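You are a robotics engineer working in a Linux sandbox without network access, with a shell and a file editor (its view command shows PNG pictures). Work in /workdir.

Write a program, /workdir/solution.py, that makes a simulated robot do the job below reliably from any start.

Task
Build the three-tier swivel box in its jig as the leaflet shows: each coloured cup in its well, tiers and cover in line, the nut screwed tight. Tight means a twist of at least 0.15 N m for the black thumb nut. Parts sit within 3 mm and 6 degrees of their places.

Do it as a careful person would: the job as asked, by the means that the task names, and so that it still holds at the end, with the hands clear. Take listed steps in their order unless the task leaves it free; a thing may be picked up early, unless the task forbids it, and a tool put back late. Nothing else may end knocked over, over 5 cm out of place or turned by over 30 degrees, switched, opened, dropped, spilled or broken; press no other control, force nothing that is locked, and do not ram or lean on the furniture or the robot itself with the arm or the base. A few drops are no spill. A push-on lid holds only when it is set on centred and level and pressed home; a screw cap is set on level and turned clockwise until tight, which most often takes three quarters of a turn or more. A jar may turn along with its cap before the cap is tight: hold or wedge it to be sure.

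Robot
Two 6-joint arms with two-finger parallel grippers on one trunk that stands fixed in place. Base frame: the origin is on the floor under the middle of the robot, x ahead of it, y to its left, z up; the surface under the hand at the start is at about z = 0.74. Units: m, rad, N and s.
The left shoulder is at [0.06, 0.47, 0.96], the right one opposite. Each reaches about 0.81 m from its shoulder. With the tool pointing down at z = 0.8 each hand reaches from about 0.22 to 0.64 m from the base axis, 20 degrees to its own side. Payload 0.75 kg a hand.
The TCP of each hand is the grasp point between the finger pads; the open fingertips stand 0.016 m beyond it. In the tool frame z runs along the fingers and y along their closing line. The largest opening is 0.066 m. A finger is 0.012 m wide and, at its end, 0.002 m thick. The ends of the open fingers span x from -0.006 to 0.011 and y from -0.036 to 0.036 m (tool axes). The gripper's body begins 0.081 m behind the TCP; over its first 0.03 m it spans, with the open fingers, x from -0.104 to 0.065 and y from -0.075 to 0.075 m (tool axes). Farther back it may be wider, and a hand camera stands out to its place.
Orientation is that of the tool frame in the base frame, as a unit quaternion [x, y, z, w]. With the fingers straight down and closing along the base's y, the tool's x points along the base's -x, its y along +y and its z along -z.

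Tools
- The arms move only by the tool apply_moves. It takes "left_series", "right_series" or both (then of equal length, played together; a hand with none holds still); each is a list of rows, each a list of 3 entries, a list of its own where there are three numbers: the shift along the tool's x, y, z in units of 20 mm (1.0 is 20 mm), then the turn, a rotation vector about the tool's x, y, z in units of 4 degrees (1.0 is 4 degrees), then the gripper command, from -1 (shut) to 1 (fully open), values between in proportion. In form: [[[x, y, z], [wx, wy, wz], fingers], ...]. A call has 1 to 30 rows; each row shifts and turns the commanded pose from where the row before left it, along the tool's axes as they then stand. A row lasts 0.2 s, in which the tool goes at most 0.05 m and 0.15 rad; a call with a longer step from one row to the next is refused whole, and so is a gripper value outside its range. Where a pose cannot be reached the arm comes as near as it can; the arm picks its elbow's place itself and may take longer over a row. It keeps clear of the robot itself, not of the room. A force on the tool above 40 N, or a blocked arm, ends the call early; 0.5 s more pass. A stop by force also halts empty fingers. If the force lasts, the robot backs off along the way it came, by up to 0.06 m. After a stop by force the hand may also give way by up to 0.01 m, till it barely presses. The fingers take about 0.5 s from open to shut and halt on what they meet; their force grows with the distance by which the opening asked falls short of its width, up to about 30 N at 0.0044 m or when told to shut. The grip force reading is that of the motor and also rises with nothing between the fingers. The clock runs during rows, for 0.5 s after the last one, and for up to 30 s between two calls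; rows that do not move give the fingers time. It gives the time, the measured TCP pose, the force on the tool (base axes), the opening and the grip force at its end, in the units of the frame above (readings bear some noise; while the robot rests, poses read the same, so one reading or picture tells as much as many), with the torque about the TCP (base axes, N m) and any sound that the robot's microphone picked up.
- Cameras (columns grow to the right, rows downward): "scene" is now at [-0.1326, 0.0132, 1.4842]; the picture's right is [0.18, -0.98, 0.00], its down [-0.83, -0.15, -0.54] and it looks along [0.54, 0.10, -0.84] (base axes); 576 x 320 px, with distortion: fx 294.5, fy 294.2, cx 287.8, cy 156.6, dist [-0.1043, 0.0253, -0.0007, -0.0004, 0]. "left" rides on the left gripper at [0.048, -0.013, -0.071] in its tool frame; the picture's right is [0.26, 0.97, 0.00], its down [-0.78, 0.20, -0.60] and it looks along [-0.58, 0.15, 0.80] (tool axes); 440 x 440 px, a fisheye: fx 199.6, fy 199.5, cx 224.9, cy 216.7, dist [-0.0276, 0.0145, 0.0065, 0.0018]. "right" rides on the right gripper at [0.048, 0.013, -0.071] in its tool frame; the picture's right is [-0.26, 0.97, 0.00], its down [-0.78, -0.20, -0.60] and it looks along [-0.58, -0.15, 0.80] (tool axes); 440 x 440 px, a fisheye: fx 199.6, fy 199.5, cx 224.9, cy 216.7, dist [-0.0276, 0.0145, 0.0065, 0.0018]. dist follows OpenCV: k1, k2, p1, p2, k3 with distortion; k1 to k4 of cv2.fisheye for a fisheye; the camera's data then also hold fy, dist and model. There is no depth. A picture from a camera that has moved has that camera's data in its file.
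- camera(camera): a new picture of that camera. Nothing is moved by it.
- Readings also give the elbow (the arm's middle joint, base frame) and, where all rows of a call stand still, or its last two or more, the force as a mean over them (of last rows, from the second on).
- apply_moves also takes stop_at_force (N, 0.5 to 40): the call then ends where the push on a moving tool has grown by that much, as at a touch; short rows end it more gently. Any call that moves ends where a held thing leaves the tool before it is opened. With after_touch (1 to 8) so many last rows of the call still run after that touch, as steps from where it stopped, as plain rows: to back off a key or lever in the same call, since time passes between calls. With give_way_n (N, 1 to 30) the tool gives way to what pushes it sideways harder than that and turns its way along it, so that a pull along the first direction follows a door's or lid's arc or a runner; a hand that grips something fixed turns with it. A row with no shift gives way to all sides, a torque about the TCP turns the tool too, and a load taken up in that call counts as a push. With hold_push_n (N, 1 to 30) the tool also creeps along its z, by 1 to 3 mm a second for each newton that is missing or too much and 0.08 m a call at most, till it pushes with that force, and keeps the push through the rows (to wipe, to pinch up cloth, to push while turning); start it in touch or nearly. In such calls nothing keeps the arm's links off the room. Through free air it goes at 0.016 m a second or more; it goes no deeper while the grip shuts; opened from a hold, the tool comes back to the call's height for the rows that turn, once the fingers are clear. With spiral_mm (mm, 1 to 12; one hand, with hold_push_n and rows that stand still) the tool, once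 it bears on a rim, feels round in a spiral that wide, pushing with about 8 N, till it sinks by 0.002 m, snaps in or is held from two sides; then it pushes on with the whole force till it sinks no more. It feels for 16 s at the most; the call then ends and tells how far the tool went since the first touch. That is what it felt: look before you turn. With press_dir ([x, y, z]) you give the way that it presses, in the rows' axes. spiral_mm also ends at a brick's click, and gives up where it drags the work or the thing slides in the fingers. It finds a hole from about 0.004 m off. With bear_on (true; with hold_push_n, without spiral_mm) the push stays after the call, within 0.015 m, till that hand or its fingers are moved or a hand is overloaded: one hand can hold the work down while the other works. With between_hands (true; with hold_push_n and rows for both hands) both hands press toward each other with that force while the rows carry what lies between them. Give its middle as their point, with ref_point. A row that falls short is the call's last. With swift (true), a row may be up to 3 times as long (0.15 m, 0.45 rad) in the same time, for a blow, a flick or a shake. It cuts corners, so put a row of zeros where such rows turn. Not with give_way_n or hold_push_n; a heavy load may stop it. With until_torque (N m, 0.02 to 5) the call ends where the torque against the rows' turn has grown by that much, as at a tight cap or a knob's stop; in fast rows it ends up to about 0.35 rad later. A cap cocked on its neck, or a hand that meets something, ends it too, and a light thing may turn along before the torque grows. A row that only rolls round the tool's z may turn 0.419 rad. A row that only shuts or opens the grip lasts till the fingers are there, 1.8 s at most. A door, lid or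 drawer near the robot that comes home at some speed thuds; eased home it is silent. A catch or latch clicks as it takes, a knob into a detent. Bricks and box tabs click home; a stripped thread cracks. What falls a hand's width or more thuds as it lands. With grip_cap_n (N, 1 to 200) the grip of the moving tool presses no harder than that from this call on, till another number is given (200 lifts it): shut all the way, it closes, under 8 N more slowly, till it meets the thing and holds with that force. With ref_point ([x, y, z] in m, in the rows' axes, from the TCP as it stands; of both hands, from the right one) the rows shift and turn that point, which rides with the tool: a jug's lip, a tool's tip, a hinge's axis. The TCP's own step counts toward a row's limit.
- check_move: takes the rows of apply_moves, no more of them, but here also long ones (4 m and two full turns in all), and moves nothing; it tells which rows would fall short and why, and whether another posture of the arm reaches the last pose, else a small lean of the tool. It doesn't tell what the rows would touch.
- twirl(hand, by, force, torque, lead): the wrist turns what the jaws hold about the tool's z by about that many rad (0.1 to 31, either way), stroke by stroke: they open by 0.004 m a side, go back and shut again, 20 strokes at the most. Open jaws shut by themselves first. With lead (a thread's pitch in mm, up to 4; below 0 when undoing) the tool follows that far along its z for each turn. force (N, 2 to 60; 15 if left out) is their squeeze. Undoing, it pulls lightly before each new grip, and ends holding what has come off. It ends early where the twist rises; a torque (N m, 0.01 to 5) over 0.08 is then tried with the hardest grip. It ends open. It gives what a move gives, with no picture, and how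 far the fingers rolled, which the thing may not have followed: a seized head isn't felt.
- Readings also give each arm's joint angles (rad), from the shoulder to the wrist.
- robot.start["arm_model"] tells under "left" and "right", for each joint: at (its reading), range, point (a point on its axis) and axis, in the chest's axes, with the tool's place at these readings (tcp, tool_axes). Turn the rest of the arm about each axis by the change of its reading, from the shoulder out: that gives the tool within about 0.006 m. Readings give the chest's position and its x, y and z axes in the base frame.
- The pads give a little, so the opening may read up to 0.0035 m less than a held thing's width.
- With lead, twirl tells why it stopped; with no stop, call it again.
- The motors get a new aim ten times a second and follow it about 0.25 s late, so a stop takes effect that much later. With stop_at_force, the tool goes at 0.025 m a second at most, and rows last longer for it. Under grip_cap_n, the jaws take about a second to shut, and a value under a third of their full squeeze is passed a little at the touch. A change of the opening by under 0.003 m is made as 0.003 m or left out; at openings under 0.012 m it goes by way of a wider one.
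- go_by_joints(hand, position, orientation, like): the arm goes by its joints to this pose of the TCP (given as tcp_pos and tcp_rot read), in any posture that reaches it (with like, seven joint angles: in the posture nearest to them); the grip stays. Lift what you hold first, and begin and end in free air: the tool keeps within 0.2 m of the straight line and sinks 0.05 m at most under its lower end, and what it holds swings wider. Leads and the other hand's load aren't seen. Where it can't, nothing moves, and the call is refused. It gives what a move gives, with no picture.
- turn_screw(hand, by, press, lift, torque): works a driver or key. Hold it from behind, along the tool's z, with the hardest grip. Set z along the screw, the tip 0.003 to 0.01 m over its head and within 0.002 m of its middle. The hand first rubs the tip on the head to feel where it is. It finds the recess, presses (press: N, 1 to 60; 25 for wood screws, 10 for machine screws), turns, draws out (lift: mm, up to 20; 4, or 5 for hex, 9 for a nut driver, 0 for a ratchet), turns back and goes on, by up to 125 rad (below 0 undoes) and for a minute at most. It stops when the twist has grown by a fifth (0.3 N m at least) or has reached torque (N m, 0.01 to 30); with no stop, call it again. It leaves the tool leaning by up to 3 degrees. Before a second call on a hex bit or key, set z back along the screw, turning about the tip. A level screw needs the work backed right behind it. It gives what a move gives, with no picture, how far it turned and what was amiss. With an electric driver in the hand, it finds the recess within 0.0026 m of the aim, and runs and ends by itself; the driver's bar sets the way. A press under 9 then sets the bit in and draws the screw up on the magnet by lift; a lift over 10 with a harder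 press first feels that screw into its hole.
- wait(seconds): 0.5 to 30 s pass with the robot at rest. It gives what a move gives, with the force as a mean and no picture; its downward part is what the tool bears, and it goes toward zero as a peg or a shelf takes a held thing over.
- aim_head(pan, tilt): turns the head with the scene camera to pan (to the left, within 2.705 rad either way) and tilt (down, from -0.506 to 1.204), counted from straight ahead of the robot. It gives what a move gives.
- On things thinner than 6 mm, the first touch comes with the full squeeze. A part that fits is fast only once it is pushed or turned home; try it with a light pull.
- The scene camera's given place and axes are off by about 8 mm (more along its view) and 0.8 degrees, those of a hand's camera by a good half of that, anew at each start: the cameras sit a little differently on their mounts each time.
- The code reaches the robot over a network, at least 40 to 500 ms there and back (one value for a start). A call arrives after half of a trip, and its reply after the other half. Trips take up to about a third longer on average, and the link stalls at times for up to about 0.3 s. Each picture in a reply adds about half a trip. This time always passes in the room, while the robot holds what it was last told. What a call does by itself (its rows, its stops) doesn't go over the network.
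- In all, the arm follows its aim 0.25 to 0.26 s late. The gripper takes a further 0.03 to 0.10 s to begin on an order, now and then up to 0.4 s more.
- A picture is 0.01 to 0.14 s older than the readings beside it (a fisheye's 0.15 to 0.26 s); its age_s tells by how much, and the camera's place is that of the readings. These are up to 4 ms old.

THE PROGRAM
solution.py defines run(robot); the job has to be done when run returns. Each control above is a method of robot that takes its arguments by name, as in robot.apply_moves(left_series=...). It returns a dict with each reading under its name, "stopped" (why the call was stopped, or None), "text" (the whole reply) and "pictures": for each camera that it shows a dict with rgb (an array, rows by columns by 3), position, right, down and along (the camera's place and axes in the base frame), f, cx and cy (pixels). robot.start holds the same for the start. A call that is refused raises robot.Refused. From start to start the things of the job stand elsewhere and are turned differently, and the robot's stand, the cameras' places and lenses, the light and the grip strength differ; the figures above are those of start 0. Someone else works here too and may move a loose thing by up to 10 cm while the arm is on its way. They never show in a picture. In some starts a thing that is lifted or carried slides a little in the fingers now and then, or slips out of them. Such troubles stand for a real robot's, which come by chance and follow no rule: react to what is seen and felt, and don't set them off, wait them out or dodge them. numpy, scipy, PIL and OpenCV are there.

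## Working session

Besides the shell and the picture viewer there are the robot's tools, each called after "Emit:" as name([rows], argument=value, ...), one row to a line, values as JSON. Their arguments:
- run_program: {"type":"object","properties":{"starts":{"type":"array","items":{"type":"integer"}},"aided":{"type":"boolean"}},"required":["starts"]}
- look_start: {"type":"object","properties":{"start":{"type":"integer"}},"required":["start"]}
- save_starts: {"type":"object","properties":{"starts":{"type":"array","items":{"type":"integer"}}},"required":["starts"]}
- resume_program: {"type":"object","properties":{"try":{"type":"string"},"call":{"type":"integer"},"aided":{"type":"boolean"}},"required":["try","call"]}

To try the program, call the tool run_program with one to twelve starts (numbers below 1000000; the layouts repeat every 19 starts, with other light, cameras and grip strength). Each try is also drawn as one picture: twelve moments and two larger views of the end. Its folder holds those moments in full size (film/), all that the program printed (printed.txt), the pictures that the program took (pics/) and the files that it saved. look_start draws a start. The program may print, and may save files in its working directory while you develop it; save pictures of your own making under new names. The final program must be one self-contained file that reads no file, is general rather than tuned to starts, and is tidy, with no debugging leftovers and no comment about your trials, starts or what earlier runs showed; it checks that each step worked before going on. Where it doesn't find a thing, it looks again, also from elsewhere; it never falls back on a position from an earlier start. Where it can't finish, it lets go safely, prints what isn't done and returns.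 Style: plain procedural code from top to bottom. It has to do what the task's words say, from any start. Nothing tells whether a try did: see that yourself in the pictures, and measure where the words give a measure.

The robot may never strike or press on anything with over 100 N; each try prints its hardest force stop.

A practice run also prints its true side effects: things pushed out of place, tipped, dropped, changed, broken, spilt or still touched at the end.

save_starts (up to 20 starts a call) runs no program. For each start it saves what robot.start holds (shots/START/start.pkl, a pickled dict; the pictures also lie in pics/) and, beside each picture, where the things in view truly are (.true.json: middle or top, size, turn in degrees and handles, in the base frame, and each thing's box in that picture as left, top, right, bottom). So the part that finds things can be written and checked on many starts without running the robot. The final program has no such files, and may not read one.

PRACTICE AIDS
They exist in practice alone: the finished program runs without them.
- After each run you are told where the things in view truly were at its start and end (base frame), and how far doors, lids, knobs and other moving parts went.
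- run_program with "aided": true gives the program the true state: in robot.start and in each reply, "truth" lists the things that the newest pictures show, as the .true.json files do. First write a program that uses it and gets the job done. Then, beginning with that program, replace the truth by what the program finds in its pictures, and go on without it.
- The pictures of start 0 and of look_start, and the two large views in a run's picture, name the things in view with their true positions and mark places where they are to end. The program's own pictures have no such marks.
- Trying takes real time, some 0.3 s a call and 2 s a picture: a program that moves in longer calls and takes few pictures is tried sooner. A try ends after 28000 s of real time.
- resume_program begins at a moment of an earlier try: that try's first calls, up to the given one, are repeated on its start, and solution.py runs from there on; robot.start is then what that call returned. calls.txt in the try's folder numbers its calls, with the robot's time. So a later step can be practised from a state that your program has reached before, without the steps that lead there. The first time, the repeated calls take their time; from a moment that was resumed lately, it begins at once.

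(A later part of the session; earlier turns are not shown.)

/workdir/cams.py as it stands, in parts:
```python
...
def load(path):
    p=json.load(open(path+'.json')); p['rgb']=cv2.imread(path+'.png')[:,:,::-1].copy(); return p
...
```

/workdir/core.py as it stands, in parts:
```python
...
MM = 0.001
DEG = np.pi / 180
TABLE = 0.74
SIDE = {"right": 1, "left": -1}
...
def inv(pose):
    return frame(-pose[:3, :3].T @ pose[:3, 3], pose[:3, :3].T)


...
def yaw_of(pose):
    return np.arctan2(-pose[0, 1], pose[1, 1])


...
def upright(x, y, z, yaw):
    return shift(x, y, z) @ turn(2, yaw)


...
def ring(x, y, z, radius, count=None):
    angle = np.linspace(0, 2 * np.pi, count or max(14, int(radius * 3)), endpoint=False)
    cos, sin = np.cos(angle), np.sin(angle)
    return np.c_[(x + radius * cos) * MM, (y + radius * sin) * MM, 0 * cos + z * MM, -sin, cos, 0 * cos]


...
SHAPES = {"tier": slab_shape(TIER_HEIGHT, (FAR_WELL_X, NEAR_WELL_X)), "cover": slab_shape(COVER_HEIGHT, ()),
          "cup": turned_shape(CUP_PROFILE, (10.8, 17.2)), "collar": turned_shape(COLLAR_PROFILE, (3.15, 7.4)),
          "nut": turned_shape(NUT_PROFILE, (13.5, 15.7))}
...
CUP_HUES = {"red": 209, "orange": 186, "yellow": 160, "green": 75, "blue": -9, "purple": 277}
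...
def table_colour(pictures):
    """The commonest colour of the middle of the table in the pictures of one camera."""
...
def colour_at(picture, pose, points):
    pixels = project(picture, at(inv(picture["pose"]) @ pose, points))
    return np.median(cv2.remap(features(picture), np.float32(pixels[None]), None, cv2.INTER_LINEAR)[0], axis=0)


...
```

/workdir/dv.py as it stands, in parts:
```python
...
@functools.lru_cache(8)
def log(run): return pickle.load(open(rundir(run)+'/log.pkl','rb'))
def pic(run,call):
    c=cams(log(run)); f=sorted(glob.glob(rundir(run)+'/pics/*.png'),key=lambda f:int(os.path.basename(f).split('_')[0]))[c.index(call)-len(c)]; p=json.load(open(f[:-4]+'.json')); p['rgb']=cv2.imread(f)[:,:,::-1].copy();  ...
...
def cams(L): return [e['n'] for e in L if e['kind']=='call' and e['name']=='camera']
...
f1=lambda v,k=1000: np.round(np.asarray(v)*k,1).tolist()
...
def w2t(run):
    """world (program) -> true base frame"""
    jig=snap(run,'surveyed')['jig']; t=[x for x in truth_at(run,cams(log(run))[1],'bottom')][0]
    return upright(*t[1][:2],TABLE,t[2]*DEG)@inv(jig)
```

View /workdir/v/a.png

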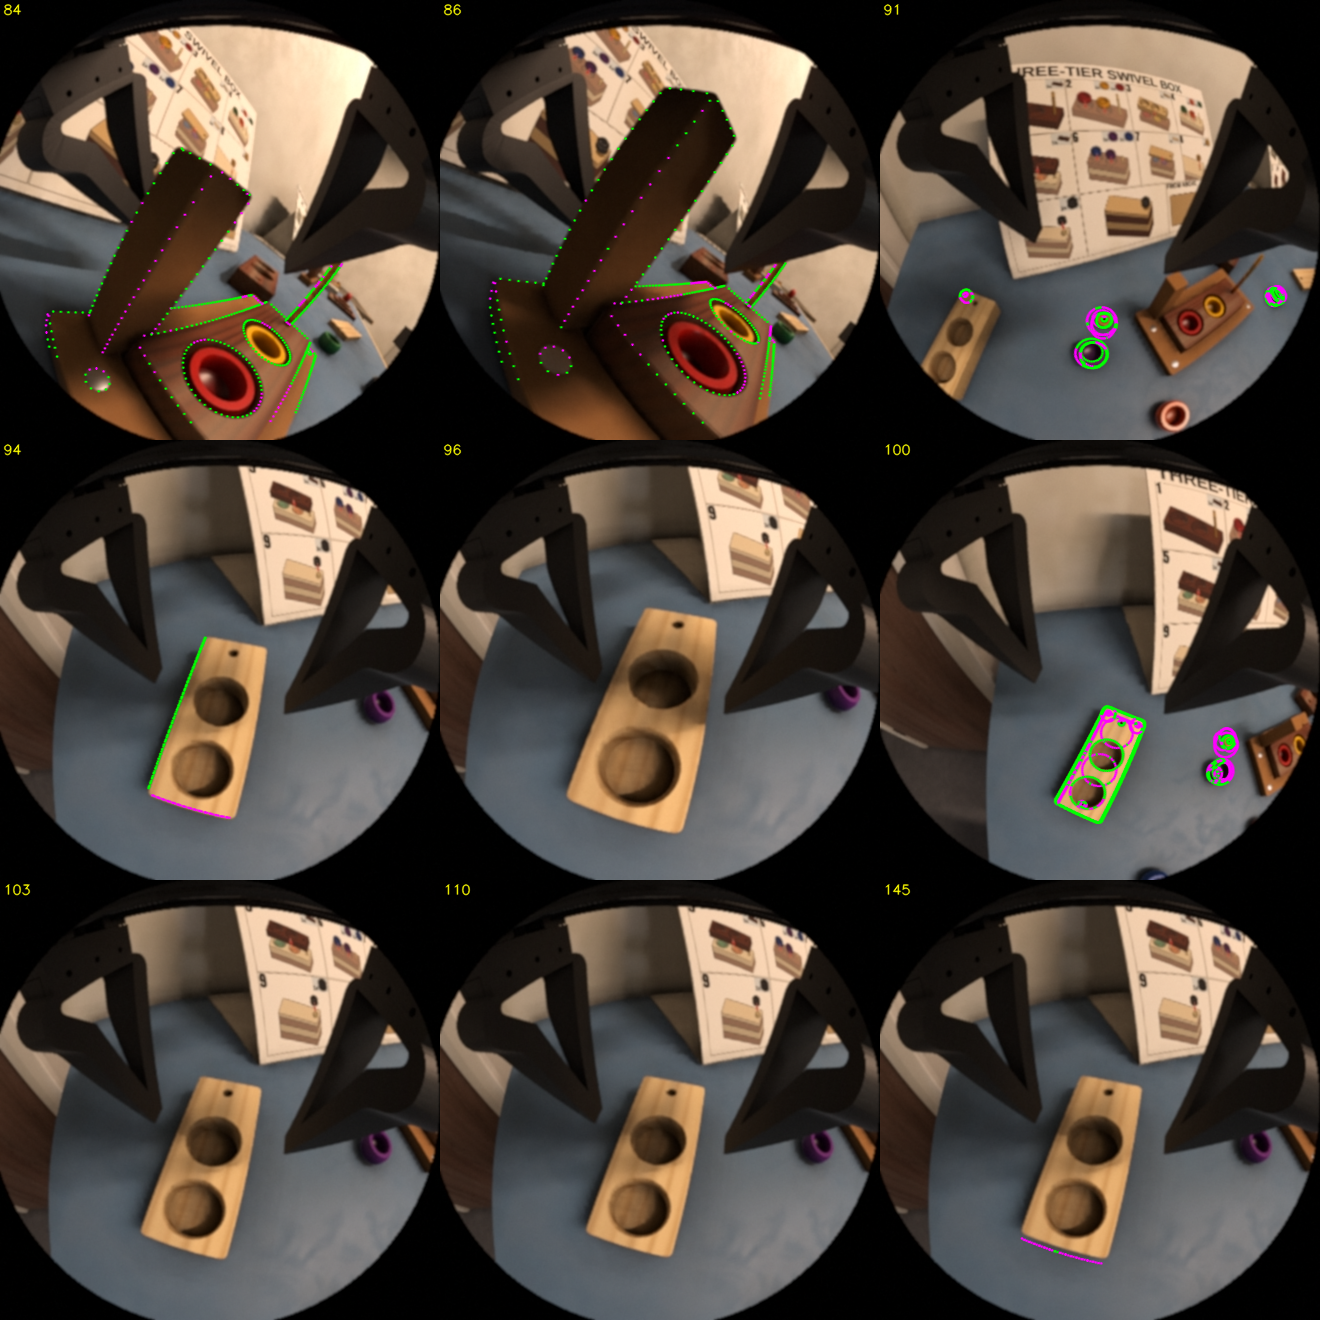

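```bash
cd /workdir; cat src/p6_find.py; python -c "
from dv import *
r='035_start1015'
L=log(r)
for e in L:
    if e['kind']=='snap' and e['n']<112:
        j=pickle.loads(e['data']); print(e['n'],e['tag'],[(n,p['pose'] is not None and f1(p['pose'][:2,3]),round(p.get('worth',0),2)) for n,p in j['parts'].items() if 'cup' not in n])
"
```

```text
# ---------------------------------------------------------------- finding things on the table

CELL = 2 * MM
MAP_CORNER = np.array([0.08, -0.7])
MAP_SIZE = (420, 700)
MAP_POINTS = np.dstack([*(np.indices(MAP_SIZE) * CELL + MAP_CORNER[:, None, None]), np.full(MAP_SIZE, TABLE)])
CUP_HUES = {"red": 209, "orange": 186, "yellow": 160, "green": 75, "blue": -9, "purple": 277}


def cells(points):
    return np.clip(np.round((points[..., :2] - MAP_CORNER) / CELL).astype(int), 0, np.array(MAP_SIZE) - 1)


def footprint(points):
    return cv2.convexHull(np.int32(cells(points)[:, ::-1]))


def disc(radius):
    return cv2.getStructuringElement(cv2.MORPH_ELLIPSE, (2 * round(radius / CELL) + 1,) * 2)


def top_view(picture, height, blocks=()):
    """The picture's features laid flat on the map at a height above the table, and which cells it shows."""
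    points = at(inv(picture["pose"]) @ shift(z=height), MAP_POINTS)
    pixels = project(picture, points)
    steep = picture["pose"][2, 3] - TABLE - height > 0.38 * np.linalg.norm(points, axis=2)
    shown = in_view(picture, pixels) & (points[..., 2] > 0) & steep
    coarse = shown[1::3, 1::3].copy()
    for place, planes in blocks:
        coarse[coarse] = ~hidden(at(inv(place), points[1::3, 1::3][coarse]), inv(place)[:3, 3], planes)
    shown &= cv2.erode(cv2.resize(np.uint8(coarse), MAP_SIZE[::-1]), disc(CELL)) > 0
    return cv2.remap(features(picture), np.float32(pixels), None, cv2.INTER_LINEAR), shown


def table_colour(pictures):
    """The commonest colour of the middle of the table in the pictures of one camera."""
    middle = np.hypot(MAP_POINTS[..., 0] - 0.4, MAP_POINTS[..., 1] / 2) < 0.18
    views = (top_view(picture, 0, picture.get("blocks", ())) for picture in pictures)
    colours = np.vstack([view[shown & middle] for view, shown in views])
    colours = colours[::len(colours) // 1000 + 1]
    alike = cdist(colours[:, 1:], colours[:, 1:]) < 0.05
    return np.median(colours[alike[alike.sum(1).argmax()]], axis=0)


def unlike_table(view, colour):
    return np.clip((np.linalg.norm(view[..., 1:] - colour[1:], axis=2) - 0.08) / 0.06, 0, 1)


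def patches(stuff, shown, length, width, yaws, threshold):
    """Places where a rounded patch of this size is filled and has bare table round it, best first."""
    reach = round((length / 2 + 0.02) / CELL)
    x, y = (np.indices((2 * reach + 1,) * 2) - reach) * CELL
    corner = width / 2 if length == width else 4 * MM
    filled, bare = np.float32(stuff * shown), np.float32((1 - stuff) * shown)
    rates = []
    for yaw in yaws:
        along, across = np.abs(x * np.cos(yaw) + y * np.sin(yaw)), np.abs(y * np.cos(yaw) - x * np.sin(yaw))
        out = np.hypot((along - length / 2 + corner).clip(0), (across - width / 2 + corner).clip(0)) - corner
        inner, outer = np.float32(out < -2 * MM), np.float32(np.abs(out - 0.004 - 0.15 * width) < 3 * MM)
        rates.append(cv2.filter2D(filled, -1, inner / inner.sum()) + cv2.filter2D(bare, -1, outer / outer.sum()) - 1)
    best, which = np.max(rates, 0), np.argmax(rates, 0)
    found = []
    while best.max() > threshold and len(found) < 12:
        near = cv2.GaussianBlur(best, (0, 0), 1.5) + 0.1 * best
        cell = np.unravel_index(np.where(best > threshold, near, -9).argmax(), MAP_SIZE)
        found.append(upright(*MAP_POINTS[cell], yaws[which[cell]]))
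        best[np.linalg.norm(MAP_POINTS - MAP_POINTS[cell], axis=2) < 0.4 * (length + width) / 2 + 0.01] = -1
    return found


def colour_at(picture, pose, points):
    pixels = project(picture, at(inv(picture["pose"]) @ pose, points))
    return np.median(cv2.remap(features(picture), np.float32(pixels[None]), None, cv2.INTER_LINEAR)[0], axis=0)


def lying(millimetres, degrees, kind):
    """The doubt about a part that lies flat."""
    return spread((millimetres, millimetres, 0.3), (0.1, 0.1, 0.01 if SHAPES[kind]["round"] else degrees))


def fit_part(picture, kind, pose, doubt, blocks, draws=3000):
    """A part's pose in the world and how well the picture bears it out."""
    fit = search(picture, SHAPES[kind], inv(picture["pose"]) @ pose, doubt_at(picture, pose) + doubt, blocks, draws)
    if fit is None:
        return 0, pose
    seen = picture["pose"] @ fit["pose"]
    return fit["score"], upright(*seen[:3, 3], yaw_of(seen))


def name_of(picture, kind, pose, table):
    """What a thing of this shape is, going by its colour."""
    height = SHAPES[kind]["height"] / MM
    if not SHAPES[kind]["round"]:
        light = colour_at(picture, pose, ring(40, 0, height, 8)[:, :3] * [1, 2, 1])
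        pale = light[0] > table[0] + 0.04
        return ("cover" if pale else None) if kind == "cover" else "pale tier" if pale else "dark tier"
    light, blue, green = colour_at(picture, pose, ring(0, 0, height, 0.38 * SHAPES[kind]["width"] / MM)[:, :3])
    hue, strength = np.arctan2(green, blue), np.hypot(green, blue)
    if kind == "nut":
        return "nut" if strength < 0.2 and light < table[0] - 0.15 else None
    if kind == "collar":
        return "collar" if strength > 0.25 and abs(wrap(hue - 160 * DEG)) < 30 * DEG else None
    return min(CUP_HUES, key=lambda name: abs(wrap(hue - CUP_HUES[name] * DEG))) + " cup" if strength > 0.25 else None


def hole_first(picture, pose):
    """The cover's pose with its x towards the end that has the dark hole."""
    darkness = [colour_at(picture, end, ring(POST_X, 0, COVER_HEIGHT, 7)[:, :3])[0]
                - min(colour_at(picture, end, ring(POST_X + x, y, COVER_HEIGHT, 1)[:, :3])[0]
                      for x in (-2, 0, 2) for y in (-2, 0, 2)) for end in (pose, pose @ turn(2, np.pi))]
    return pose @ turn(2, np.pi * np.argmax(darkness)), abs(darkness[0] - darkness[1]) > 0.15


def spot_parts(picture, table, blocks):
    """The parts that lie on the table in a picture: for each name, how good the sight is and the pose."""
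    found, taken = {}, np.zeros(MAP_SIZE, np.uint8)
    for kinds, height, fill in ((("tier", "cover"), 10, 0.6), (("cup", "nut"), 11, 0.6), (("collar",), 5, 0.55)):
        view, shown = top_view(picture, height * MM, blocks)
        size = np.ptp(SHAPES[kinds[-1]]["body"], axis=0)
        is_round = SHAPES[kinds[0]]["round"]
        yaws = [0] if is_round else np.arange(0, 180, 10) * DEG
        for place in patches(unlike_table(view, table), shown, size[0], size[0] if is_round else size[1], yaws, fill):
            if taken[tuple(cells(place[:3, 3]))]:
                continue
            options = []
            for kind, yaw in [(kind, yaw) for kind in kinds for yaw in ([0, np.pi] if kind == "tier" else [0])]:
                score, pose = fit_part(picture, kind, place @ turn(2, yaw), lying(3.5, 4, kind), blocks, 1000)
                name = name_of(picture, kind, pose, table)
                options += [(score, name, pose, kind)] if name else []
            score, name, pose, kind = max(options, key=lambda option: option[0], default=(0,) * 4)
            pose, sure = hole_first(picture, pose) if name == "cover" else (pose, True)
            if score > (0.58 if is_round else 0.66) and sure:
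                cv2.fillConvexPoly(taken, footprint(at(pose, SHAPES[kind]["body"])), 1)
                worth = score - np.linalg.norm(picture["pose"][:3, 3] - pose[:3, 3])
                if worth > found.get(name, [-9])[0]:
                    found[name] = (worth, pose)
    return found


def spot_jigs(picture):
    """Where the scene picture may show the jig, likeliest first."""
    view, shown = top_view(picture, BOARD[5] * MM)
    stuff, fits = unlike_table(view, table_colour([picture])), []
    for place in patches(stuff, shown, 0.17, 0.09, np.arange(0, 180, 10) * DEG, 0.35)[:5]:
        for pose in (place, place @ turn(2, np.pi)):
            fit = search(picture, JIG, inv(picture["pose"]) @ pose, spread((8, 8, 2), (0.5, 0.5, 4)), [])
            if fit:
                seen = picture["pose"] @ fit["pose"]
                fits.append((fit["score"], upright(*seen[:2, 3], TABLE, yaw_of(seen))))
    return sorted(fits, key=lambda fit: -fit[0])


38 surveyed [('pale tier', [561.3, 270.5], np.float64(0.51)), ('dark tier', [560.6, 269.2], np.float64(0.55)), ('cover', [388.4, -339.1], np.float64(0.53)), ('collar', [566.8, 15.2], np.float64(0.56)), ('nut', [349.8, -158.0], np.float64(0.56))]
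38 leg [('pale tier', [561.3, 270.5], np.float64(0.51)), ('dark tier', [560.6, 269.2], np.float64(0.55)), ('cover', [388.4, -339.1], np.float64(0.53)), ('collar', [566.8, 15.2], np.float64(0.56)), ('nut', [349.8, -158.0], np.float64(0.56))]
62 leg [('pale tier', [561.3, 270.5], np.float64(0.51)), ('dark tier', [560.6, 269.2], np.float64(0.55)), ('cover', [388.4, -339.1], np.float64(0.53)), ('collar', [566.8, 15.2], np.float64(0.56)), ('nut', [349.8, -158.0], np.float64(0.56))]
91 leg [('pale tier', [561.3, 270.5], np.float64(0.51)), ('dark tier', [560.6, 269.2], np.float64(0.55)), ('cover', [388.4, -339.1], np.float64(0.53)), ('collar', [550.0, 99.3], np.float64(0.56)), ('nut', [349.8, -158.0], np.float64(0.56))]
100 leg [('pale tier', [561.4, 270.0], np.float64(0.53)), ('dark tier', [560.6, 269.2], np.float64(0.55)), ('cover', [388.4, -339.1], np.float64(0.53)), ('collar', [550.0, 99.3], np.float64(0.56)), ('nut', [349.8, -158.0], np.float64(0.56))]
107 leg [('pale tier', [561.3, 270.0], np.float64(0.51)), ('dark tier', [560.6, 269.2], np.float64(0.55)), ('cover', [388.4, -339.1], np.float64(0.53)), ('collar', [549.9, 98.7], np.float64(0.51)), ('nut', [349.8, -158.0], np.float64(0.56))]
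```

```bash
cd /workdir; ls runs | sed 's/_start.*//' | uniq -c | tail -22 | tr '\n' ' '; sed -n '/^def features/,/^def /p' core.py; grep -n "survey" harness.py core.py | head; cat t29.py | head -40; python -c "
from dv import *
r='035_start1015'
L=log(r)
print(set(e['kind'] for e in L))
print([e for e in L if e['kind']=='call' and e['n']==cams(L)[3]][0]['reply']['truth'])
e=[e for e in L if e['kind']=='fit'][5]; print(e.keys())
"
```

```text
      1 014       1 015       1 016       1 017       1 018       8 019      10 020       1 021      10 022       1 023       1 024       1 025       1 026      10 027       9 028       1 029       1 030       1 031       1 032      12 033       1 034       8 035 def features(picture):
    """Brightness and two colour contrasts, all logarithmic so that the light matters little."""
    if "features" not in picture:
        red, green, blue = np.moveaxis(np.log(picture["rgb"].astype(np.float32) + 40), 2, 0)
        picture["features"] = np.dstack([(red + green + blue) / 3, 0.8 * (blue - red), green - (red + blue) / 2])
    return picture["features"]


def edges_across(picture, pixels, normals, reach):
core.py:1263:def survey(job):
core.py:1957:        survey(job)
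core.py:1958:        snapshot("surveyed", job)  # dbg
from dv import *
r0,r=sys.argv[1:3]; L=log(r0); s=[e['n'] for e in L if e['kind']=='snap' and e['tag']=='fasten'][0]
y=[t for t in (truth_at(r0,n,'nut') for n in cams(L) if n>=s) if t][0][0][2]
for e in log(r):
    if e['kind']=='tw':
        off=(y-e['y0'])%360-360
        print('%4.0f %4.0f lag %5.1f w %.1f'%(e['hand']+off,e['nut']+off,e['lag']*1000,e['w']*1000),np.round(e['tw'],2))
{'snap', 'part', 'say', 'fit', 'first', 'grasp', 'lined', 'leg', 'call', 'down'}
[{'name': 'pale tier', 'centre': [0.564, 0.27, 0.751], 'size': [0.124, 0.05, 0.023], 'yaw': -32.0, 'tilt': 0, 'foot_top_z': [0.74, 0.763]}, {'name': 'dark tier', 'centre': [0.573, -0.174, 0.751], 'size': [0.124, 0.05, 0.023], 'yaw': 108.0, 'tilt': 0, 'foot_top_z': [0.74, 0.763]}, {'name': 'swivel cover', 'centre': [0.396, -0.34, 0.746], 'size': [0.124, 0.05, 0.012], 'yaw': 64.0, 'tilt': 0, 'foot_top_z': [0.74, 0.752]}, {'name': 'little lacquered cup', 'centre': [0.389, 0.155, 0.748], 'size': [0.033, 0.033, 0.017], 'yaw': 15.0, 'tilt': 0, 'foot_top_z': [0.74, 0.757]}, {'name': 'little lacquered cup', 'centre': [0.388, -0.057, 0.748], 'size': [0.033, 0.033, 0.017], 'yaw': 6.0, 'tilt': 0, 'foot_top_z': [0.74, 0.757]}, {'name': 'little lacquered cup', 'centre': [0.441, -0.177, 0.748], 'size': [0.033, 0.033, 0.017], 'yaw': -91.0, 'tilt': 0, 'foot_top_z': [0.74, 0.757]}, {'name': 'little lacquered cup', 'centre': [0.418, 0.084, 0.748], 'size': [0.033, 0.033, 0.017], 'yaw': -173.0, 'tilt': 0, 'foot_top_z': [0.74, 0.757]}, {'name': 'little lacquered cup', 'centre': [0.408, 0.232, 0.748], 'size': [0.033, 0.033, 0.017], 'yaw': -87.0, 'tilt': 0, 'foot_top_z': [0.74, 0.757]}, {'name': 'little lacquered cup', 'centre': [0.519, 0.129, 0.748], 'size': [0.033, 0.033, 0.017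], 'yaw': 106.0, 'tilt': 0, 'foot_top_z': [0.74, 0.757]}, {'name': 'brass collar', 'centre': [0.571, 0.015, 0.744], 'size': [0.018, 0.018, 0.008], 'yaw': -113.0, 'tilt': 0, 'foot_top_z': [0.74, 0.748]}, {'name': 'black thumb nut', 'centre': [0.356, -0.159, 0.752], 'size': [0.027, 0.027, 0.024], 'yaw': -3.0, 'tilt': 0, 'foot_top_z': [0.74, 0.763]}, {'name': 'bottom tier', 'centre': [0.5, -0.02, 0.793], 'size': [0.124, 0.05, 0.098], 'yaw': -90.0, 'tilt': 0, 'foot_top_z': [0.744, 0.842]}, {'name': 'leaflet', 'centre': [0.743, -0.017, 0.873], 'size': [0.42, 0.193, 0.265], 'yaw': -90.0, 'tilt': 0, 'foot_top_z': [0.74, 1.005]}]
dict_keys(['call', 'what', 'guess', 'fit', 'cam', 'tool', 'kind', 'n'])
```

```bash
cd /workdir; cat harness.py | sed -n 1,95p; cat > t30.py <<'E'
from dv import *
rows=[]
for d in sorted(glob.glob('runs/0[23]*')):
    r=d[5:]
    if r[:3] not in ('020','022','027','028','033','035') or not os.path.exists(d+'/log.pkl'): continue
    L=log(r); S=[e for e in L if e['kind']=='snap' and e['tag']=='surveyed']
    if not S: continue
    J=pickle.loads(S[0]['data']); W=inv(w2t(r))
    T={}
    for n in cams(L):
        if n>S[0]['n']: break
        for e in L:
            if e['kind']=='call' and e['n']==n:
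                for x in e['reply'].get('truth') or []:
                    if x['name'] in('pale tier','dark tier','swivel cover'): T[x['name'].replace('swivel ','')]=W@upright(*x['centre'][:2],TABLE,x['yaw']*DEG)
    for n,p in J['parts'].items():
        if n not in T and p['pose'] is not None: T[n]=p['pose']
    by={}
    for e in L:
        if e['kind']=='fit' and e['n']<=S[0]['n'] and e['what']!='jig': by.setdefault(e['call'],[]).append(e)
    pics={c:dict(pic(r,c),pose=es[-1]['cam']) for c,es in by.items()}
    tab={h:table_colour([p for p in pics.values() if p['name']==h]) for h in SIDE if any(p['name']==h for p in pics.values())}
    for c,es in by.items():
        p=pics[c]
        if p['name']=='scene': continue
        for n,pose in T.items():
            kind=n.split()[-1]
            good=[e for e in es if e['what']==kind and e['fit'] and np.linalg.norm((e['cam']@e['fit']['pose'])[:2,3]-pose[:2,3])<0.015]
            if not good: continue
            e=max(good,key=lambda e:e['fit']['score']); s=e['fit']['score']
            if s<(0.58 if SHAPES[kind]['round'] else 0.66): continue
            q=e['cam']@e['fit']['pose']; q=upright(*q[:3,3],yaw_of(q)); h=SHAPES[kind]['height']/MM
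            if SHAPES[kind]['round']: col=colour_at(p,q,ring(0,0,h,0.38*SHAPES[kind]['width']/MM)[:,:3]); near=colour_at(p,q,ring(0,0,0,32)[:,:3])
            else: col=colour_at(p,q,ring(40,0,h,8)[:,:3]*[1,2,1]); near=colour_at(p,q,ring(0,0,0,60)[:,:3]*[1.5,1,1])
            rows.append(dict(run=r,call=c,hand=p['name'],name=n,score=s,dist=np.linalg.norm(p['pose'][:3,3]-q[:3,3]),col=col,near=near,table=tab[p['name']]))
pickle.dump(rows,open('t30.pkl','wb')); print(len(rows))
E
time python t30.py
```

```text
# ---- development harness
import pickle, traceback, time, copy
LOG = []
STATE = {}


def _light(x):
    if isinstance(x, dict):
        return {k: _light(v) for k, v in x.items() if k not in ("rgb", "features", "edge maps", "robot", "blocks", "views", "sightings", "maps", "heights", "text")}
    if isinstance(x, (list, tuple)):
        return type(x)(_light(v) for v in x)
    return x.copy() if isinstance(x, np.ndarray) else x


class Proxy:
    def __init__(s, robot):
        s._r = robot; s.start = robot.start; s.Refused = robot.Refused; s.n = getattr(s, "n", 0); s.last = robot.start; s.truth = robot.start.get("truth")

    def __getattr__(s, name):
        f = getattr(s._r, name)
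        def call(**kw):
            r = f(**kw); s.n += 1
            for p in (r.get("pictures") or {}).values():
                p["call"] = s.n
            if "t" in r: s.last = r
            if r.get("truth"): s.truth = r["truth"]
            LOG.append(dict(kind="call", n=s.n, name=name, args=kw, reply=_light(r), text=r["text"][:r["text"].find("truth")] if "truth" in r["text"] else r["text"]))
            extra = [l for l in r["text"].split("\n") if l.split(":")[0] not in r and "joints allow" not in l and l != "taken" and "mean force" not in l and not l.startswith("truth")]
            if r["stopped"] or extra: print("!!", s.n, str(r["stopped"])[:70], str([l for l in extra if not l.startswith("stopped")])[:90])
            return r
        return call


def note(kind, **kw):
    LOG.append(dict(_light(kw), kind=kind, n=STATE["robot"].n))


f1 = lambda v, k=1000: str(np.round(np.asarray(v) * k, 1).tolist()).replace(" ", "")


def say(what):
    note("say", what=what)


def snapshot(tag, thing):
    def strip(x):
        if isinstance(x, dict):
            return {k: (None if k == "robot" else strip(v)) for k, v in x.items() if k not in ("rgb", "features", "edge maps")}
        return x
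    LOG.append(dict(kind="snap", tag=tag, n=STATE["robot"].n, data=pickle.dumps(strip(thing))))


def things(robot):
    t = robot.truth
    return t["things"] if isinstance(t, dict) else t


def _spy(name):
    inner = globals()[name]
    def spy(picture, shape, guess, *a, **k):
        STATE["depth"] = STATE.get("depth", 0) + 1
        fit = inner(picture, shape, guess, *a, **k)
        STATE["depth"] -= 1
        if STATE["depth"] == 0:
            what = "jig" if shape is JIG else next((n for n, s in SHAPES.items() if s is shape), "other")
            note("fit", call=picture.get("call"), what=what, guess=guess, fit=fit, cam=picture.get("pose"), tool=picture.get("tool"))
        return fit
    globals()[name] = spy


_spy("refine"); _spy("search")
_run = run


def run(robot):
    LOG.append(dict(kind="first", reply=_light(robot.start))); STATE["robot"] = Proxy(robot); STATE["robot"].n = globals().get("RESUME_AT", 0)
    try:
        _run(STATE["robot"])
    except Exception:
        print(traceback.format_exc()[-900:])
    finally:
        print("calls", STATE["robot"].n, "t", STATE["robot"].last["t"], "cpu", round(time.process_time()), "MB", __import__("resource").getrusage(0).ru_maxrss // 1024)
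        pickle.dump(LOG, open("log.pkl", "wb"))Traceback (most recent call last):
  File "/workdir/t30.py", line 21, in <module>
    pics={c:dict(pic(r,c),pose=es[-1]['cam']) for c,es in by.items()}
                 ~~~^^^^^
  File "/workdir/dv.py", line 13, in pic
    c=cams(log(run)); f=sorted(glob.glob(rundir(run)+'/pics/*.png'),key=lambda f:int(os.path.basename(f).split('_')[0]))[c.index(call)-len(c)]; p=json.load(open(f[:-4]+'.json')); p['rgb']=cv2.imread(f)[:,:,::-1].copy(); p['call']=call; p['name']=f.split('_')[-1][:-4]; return p
                                                                                                                         ~~~~~~~^^^^^^
ValueError: None is not in list

real	0m0.551s
user	0m0.673s
sys	0m0.079s
```

```bash
cd /workdir; sed -i "s/and e\['what'\]!='jig': by/and e['what']!='jig' and e['call'] and e['cam'] is not None: by/" t30.py; time python t30.py; cat > t31.py <<'E'
from dv import *
R=pickle.load(open('t30.pkl','rb'))
for n in ['pale tier','dark tier','cover','nut','collar']+[c+' cup' for c in CUP_HUES]:
    X=[r for r in R if r['name']==n]; pc=lambda v:np.round(np.percentile(v,[0,1,5,50,95,99,100]),2).tolist()
    print(n,len(X)); c=np.array([r['col'] for r in X]); t=np.array([r['table'] for r in X]); ne=np.array([r['near'] for r in X])
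    if 'cup' not in n: print('   light-table',pc(c[:,0]-t[:,0]),'light-near',pc(c[:,0]-ne[:,0]))
    hue=(np.arctan2(c[:,2],c[:,1])/DEG+30)%360-30; print('   hue',pc(hue),'str',pc(np.hypot(c[:,1],c[:,2])))
E
python t31.py
```

```text
3182
pale tier 204
   light-table [-0.08, 0.1, 0.19, 0.35, 0.45, 0.5, 0.56] light-near [0.12, 0.27, 0.33, 0.43, 0.53, 0.59, 0.69]
   hue [115.48, 121.64, 163.05, 168.46, 172.65, 176.38, 176.8] str [0.12, 0.13, 0.27, 0.34, 0.41, 0.45, 0.47]
dark tier 186
   light-table [-0.48, -0.47, -0.4, -0.25, -0.14, -0.09, -0.09] light-near [-0.46, -0.45, -0.29, -0.22, -0.16, -0.14, -0.13]
   hue [179.56, 182.03, 183.41, 185.55, 188.13, 188.64, 189.0] str [0.14, 0.23, 0.33, 0.41, 0.47, 0.5, 0.51]
cover 226
   light-table [-0.79, 0.2, 0.28, 0.39, 0.49, 0.53, 0.56] light-near [-0.74, 0.27, 0.3, 0.38, 0.43, 0.45, 0.46]
   hue [131.9, 150.8, 158.52, 169.52, 173.28, 176.21, 177.55] str [0.09, 0.16, 0.25, 0.37, 0.45, 0.46, 0.47]
nut 309
   light-table [-0.74, -0.72, -0.67, -0.31, -0.03, 0.01, 0.08] light-near [-0.76, -0.73, -0.66, -0.32, -0.01, 0.03, 0.08]
   hue [-27.57, -22.6, -6.05, 14.69, 193.13, 223.64, 304.91] str [0.0, 0.0, 0.01, 0.06, 0.14, 0.16, 0.16]
collar 438
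   light-table [-0.54, -0.3, -0.22, -0.0, 0.45, 0.65, 0.8] light-near [-0.58, -0.31, -0.22, 0.03, 0.37, 0.55, 0.63]
   hue [61.82, 145.83, 155.63, 164.42, 168.38, 170.21, 173.88] str [0.01, 0.09, 0.33, 0.56, 0.71, 0.75, 0.77]
red cup 335
   hue [198.76, 200.67, 203.82, 209.27, 215.85, 220.63, 256.66] str [0.07, 0.26, 0.37, 0.74, 0.9, 0.95, 1.01]
orange cup 293
   hue [179.04, 183.77, 184.57, 188.67, 194.48, 196.24, 198.2] str [0.21, 0.42, 0.5, 0.8, 0.96, 1.03, 1.11]
yellow cup 253
   hue [149.18, 154.44, 157.21, 161.71, 167.17, 170.99, 173.0] str [0.36, 0.37, 0.43, 0.8, 1.04, 1.16, 1.17]
green cup 329
   hue [38.97, 48.35, 62.01, 77.65, 93.73, 103.29, 111.11] str [0.17, 0.23, 0.25, 0.37, 0.47, 0.5, 0.51]
blue cup 290
   hue [-29.0, -27.55, -19.27, -10.18, -6.93, 30.56, 323.74] str [0.09, 0.14, 0.23, 0.48, 0.61, 0.64, 0.81]
purple cup 319
   hue [258.01, 262.86, 269.11, 278.74, 289.54, 310.06, 313.69] str [0.15, 0.21, 0.27, 0.41, 0.51, 0.55, 0.59]
real	0m50.563s
user	0m48.238s
sys	0m2.474s
```

```bash
cd /workdir; cat > t32.py <<'E'
from dv import *
for d in sorted(glob.glob('runs/0[23]*')):
    r=d[5:]
    if r[:3] not in ('020','022','027','028','033','035') or not os.path.exists(d+'/log.pkl'): continue
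    L=log(r); S=[e for e in L if e['kind']=='snap' and e['tag']=='surveyed']
    if not S: continue
    W=w2t(r); J=pickle.loads(S[0]['data']); known=[]; leg=None; out=[]; puts=[]
    s=int(r.split('start')[1])%19
    for f in glob.glob(f'shots/{s}/**/*.true.json',recursive=True):
        t=json.load(open(f)); t=t['things'] if isinstance(t,dict) else t
        known+=[x['centre'][:2] for x in t]
    known+=[(W@p['pose'])[:2,3] for p in J['parts'].values() if p['pose'] is not None and p['kind']=='collar']
    for e in L:
        if e['kind']=='leg': leg=e; puts.append((W@e['leg']['to'])[:2,3])
        if e['kind']=='call' and e['reply'].get('truth'):
            for x in e['reply']['truth']:
                if not any(k in x['name'] for k in('pale','dark','cover','cup','collar','nut')) or x['foot_top_z'][0]>0.7405: continue
                c=np.array(x['centre'][:2])
                if min(np.linalg.norm(c-k) for k in known)>0.008 and min([np.linalg.norm(c-k) for k in puts]+[1])>0.015:
                    out.append('%d %s tilt%d (leg %s@%s)'%(e['n'],x['name'][-6:],x['tilt'],leg and leg['name'],leg and leg['n'])); known.append(c)
    if out: print(r,'surv',S[0]['n'],out)
E
python t32.py
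```

```text
020_start229 surv 38 ['77 ed cup tilt0 (leg pale tier@75)']
020_start231 surv 38 ['79 e tier tilt0 (leg pale tier@76)']
020_start238 surv 38 ['177 ed cup tilt0 (leg blue cup@174)']
020_start246 surv 38 ['41 ed cup tilt0 (leg red cup@38)']
022_start249 surv 38 ['205 k tier tilt0 (leg dark tier@190)']
022_start251 surv 38 ['285  cover tilt180 (leg cover@258)', '314 mb nut tilt0 (leg cover@307)']
022_start255 surv 38 ['164 e tier tilt0 (leg pale tier@162)']
022_start256 surv 38 ['119 ed cup tilt0 (leg green cup@117)']
022_start258 surv 38 ['88 e tier tilt0 (leg pale tier@86)']
027_start270 surv 38 ['205 ed cup tilt0 (leg blue cup@201)']
027_start271 surv 38 ['199 k tier tilt0 (leg dark tier@197)', '200 k tier tilt0 (leg dark tier@197)']
027_start274 surv 38 ['91 collar tilt0 (leg yellow cup@59)']
028_start281 surv 38 ['87 e tier tilt0 (leg pale tier@85)']
028_start283 surv 38 ['40 ed cup tilt0 (leg red cup@38)']
028_start284 surv 38 ['83 e tier tilt0 (leg pale tier@81)']
033_start1010 surv 38 ['64 ed cup tilt0 (leg yellow cup@62)', '65 ed cup tilt0 (leg yellow cup@62)']
035_start1014 surv 38 ['40 ed cup tilt0 (leg red cup@38)', '41 ed cup tilt0 (leg red cup@38)', '42 ed cup tilt0 (leg red cup@38)', '71 ed cup tilt0 (leg red cup@61)', '72 ed cup tilt0 (leg red cup@61)']
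035_start1015 surv 38 ['88 collar tilt0 (leg yellow cup@62)']
```

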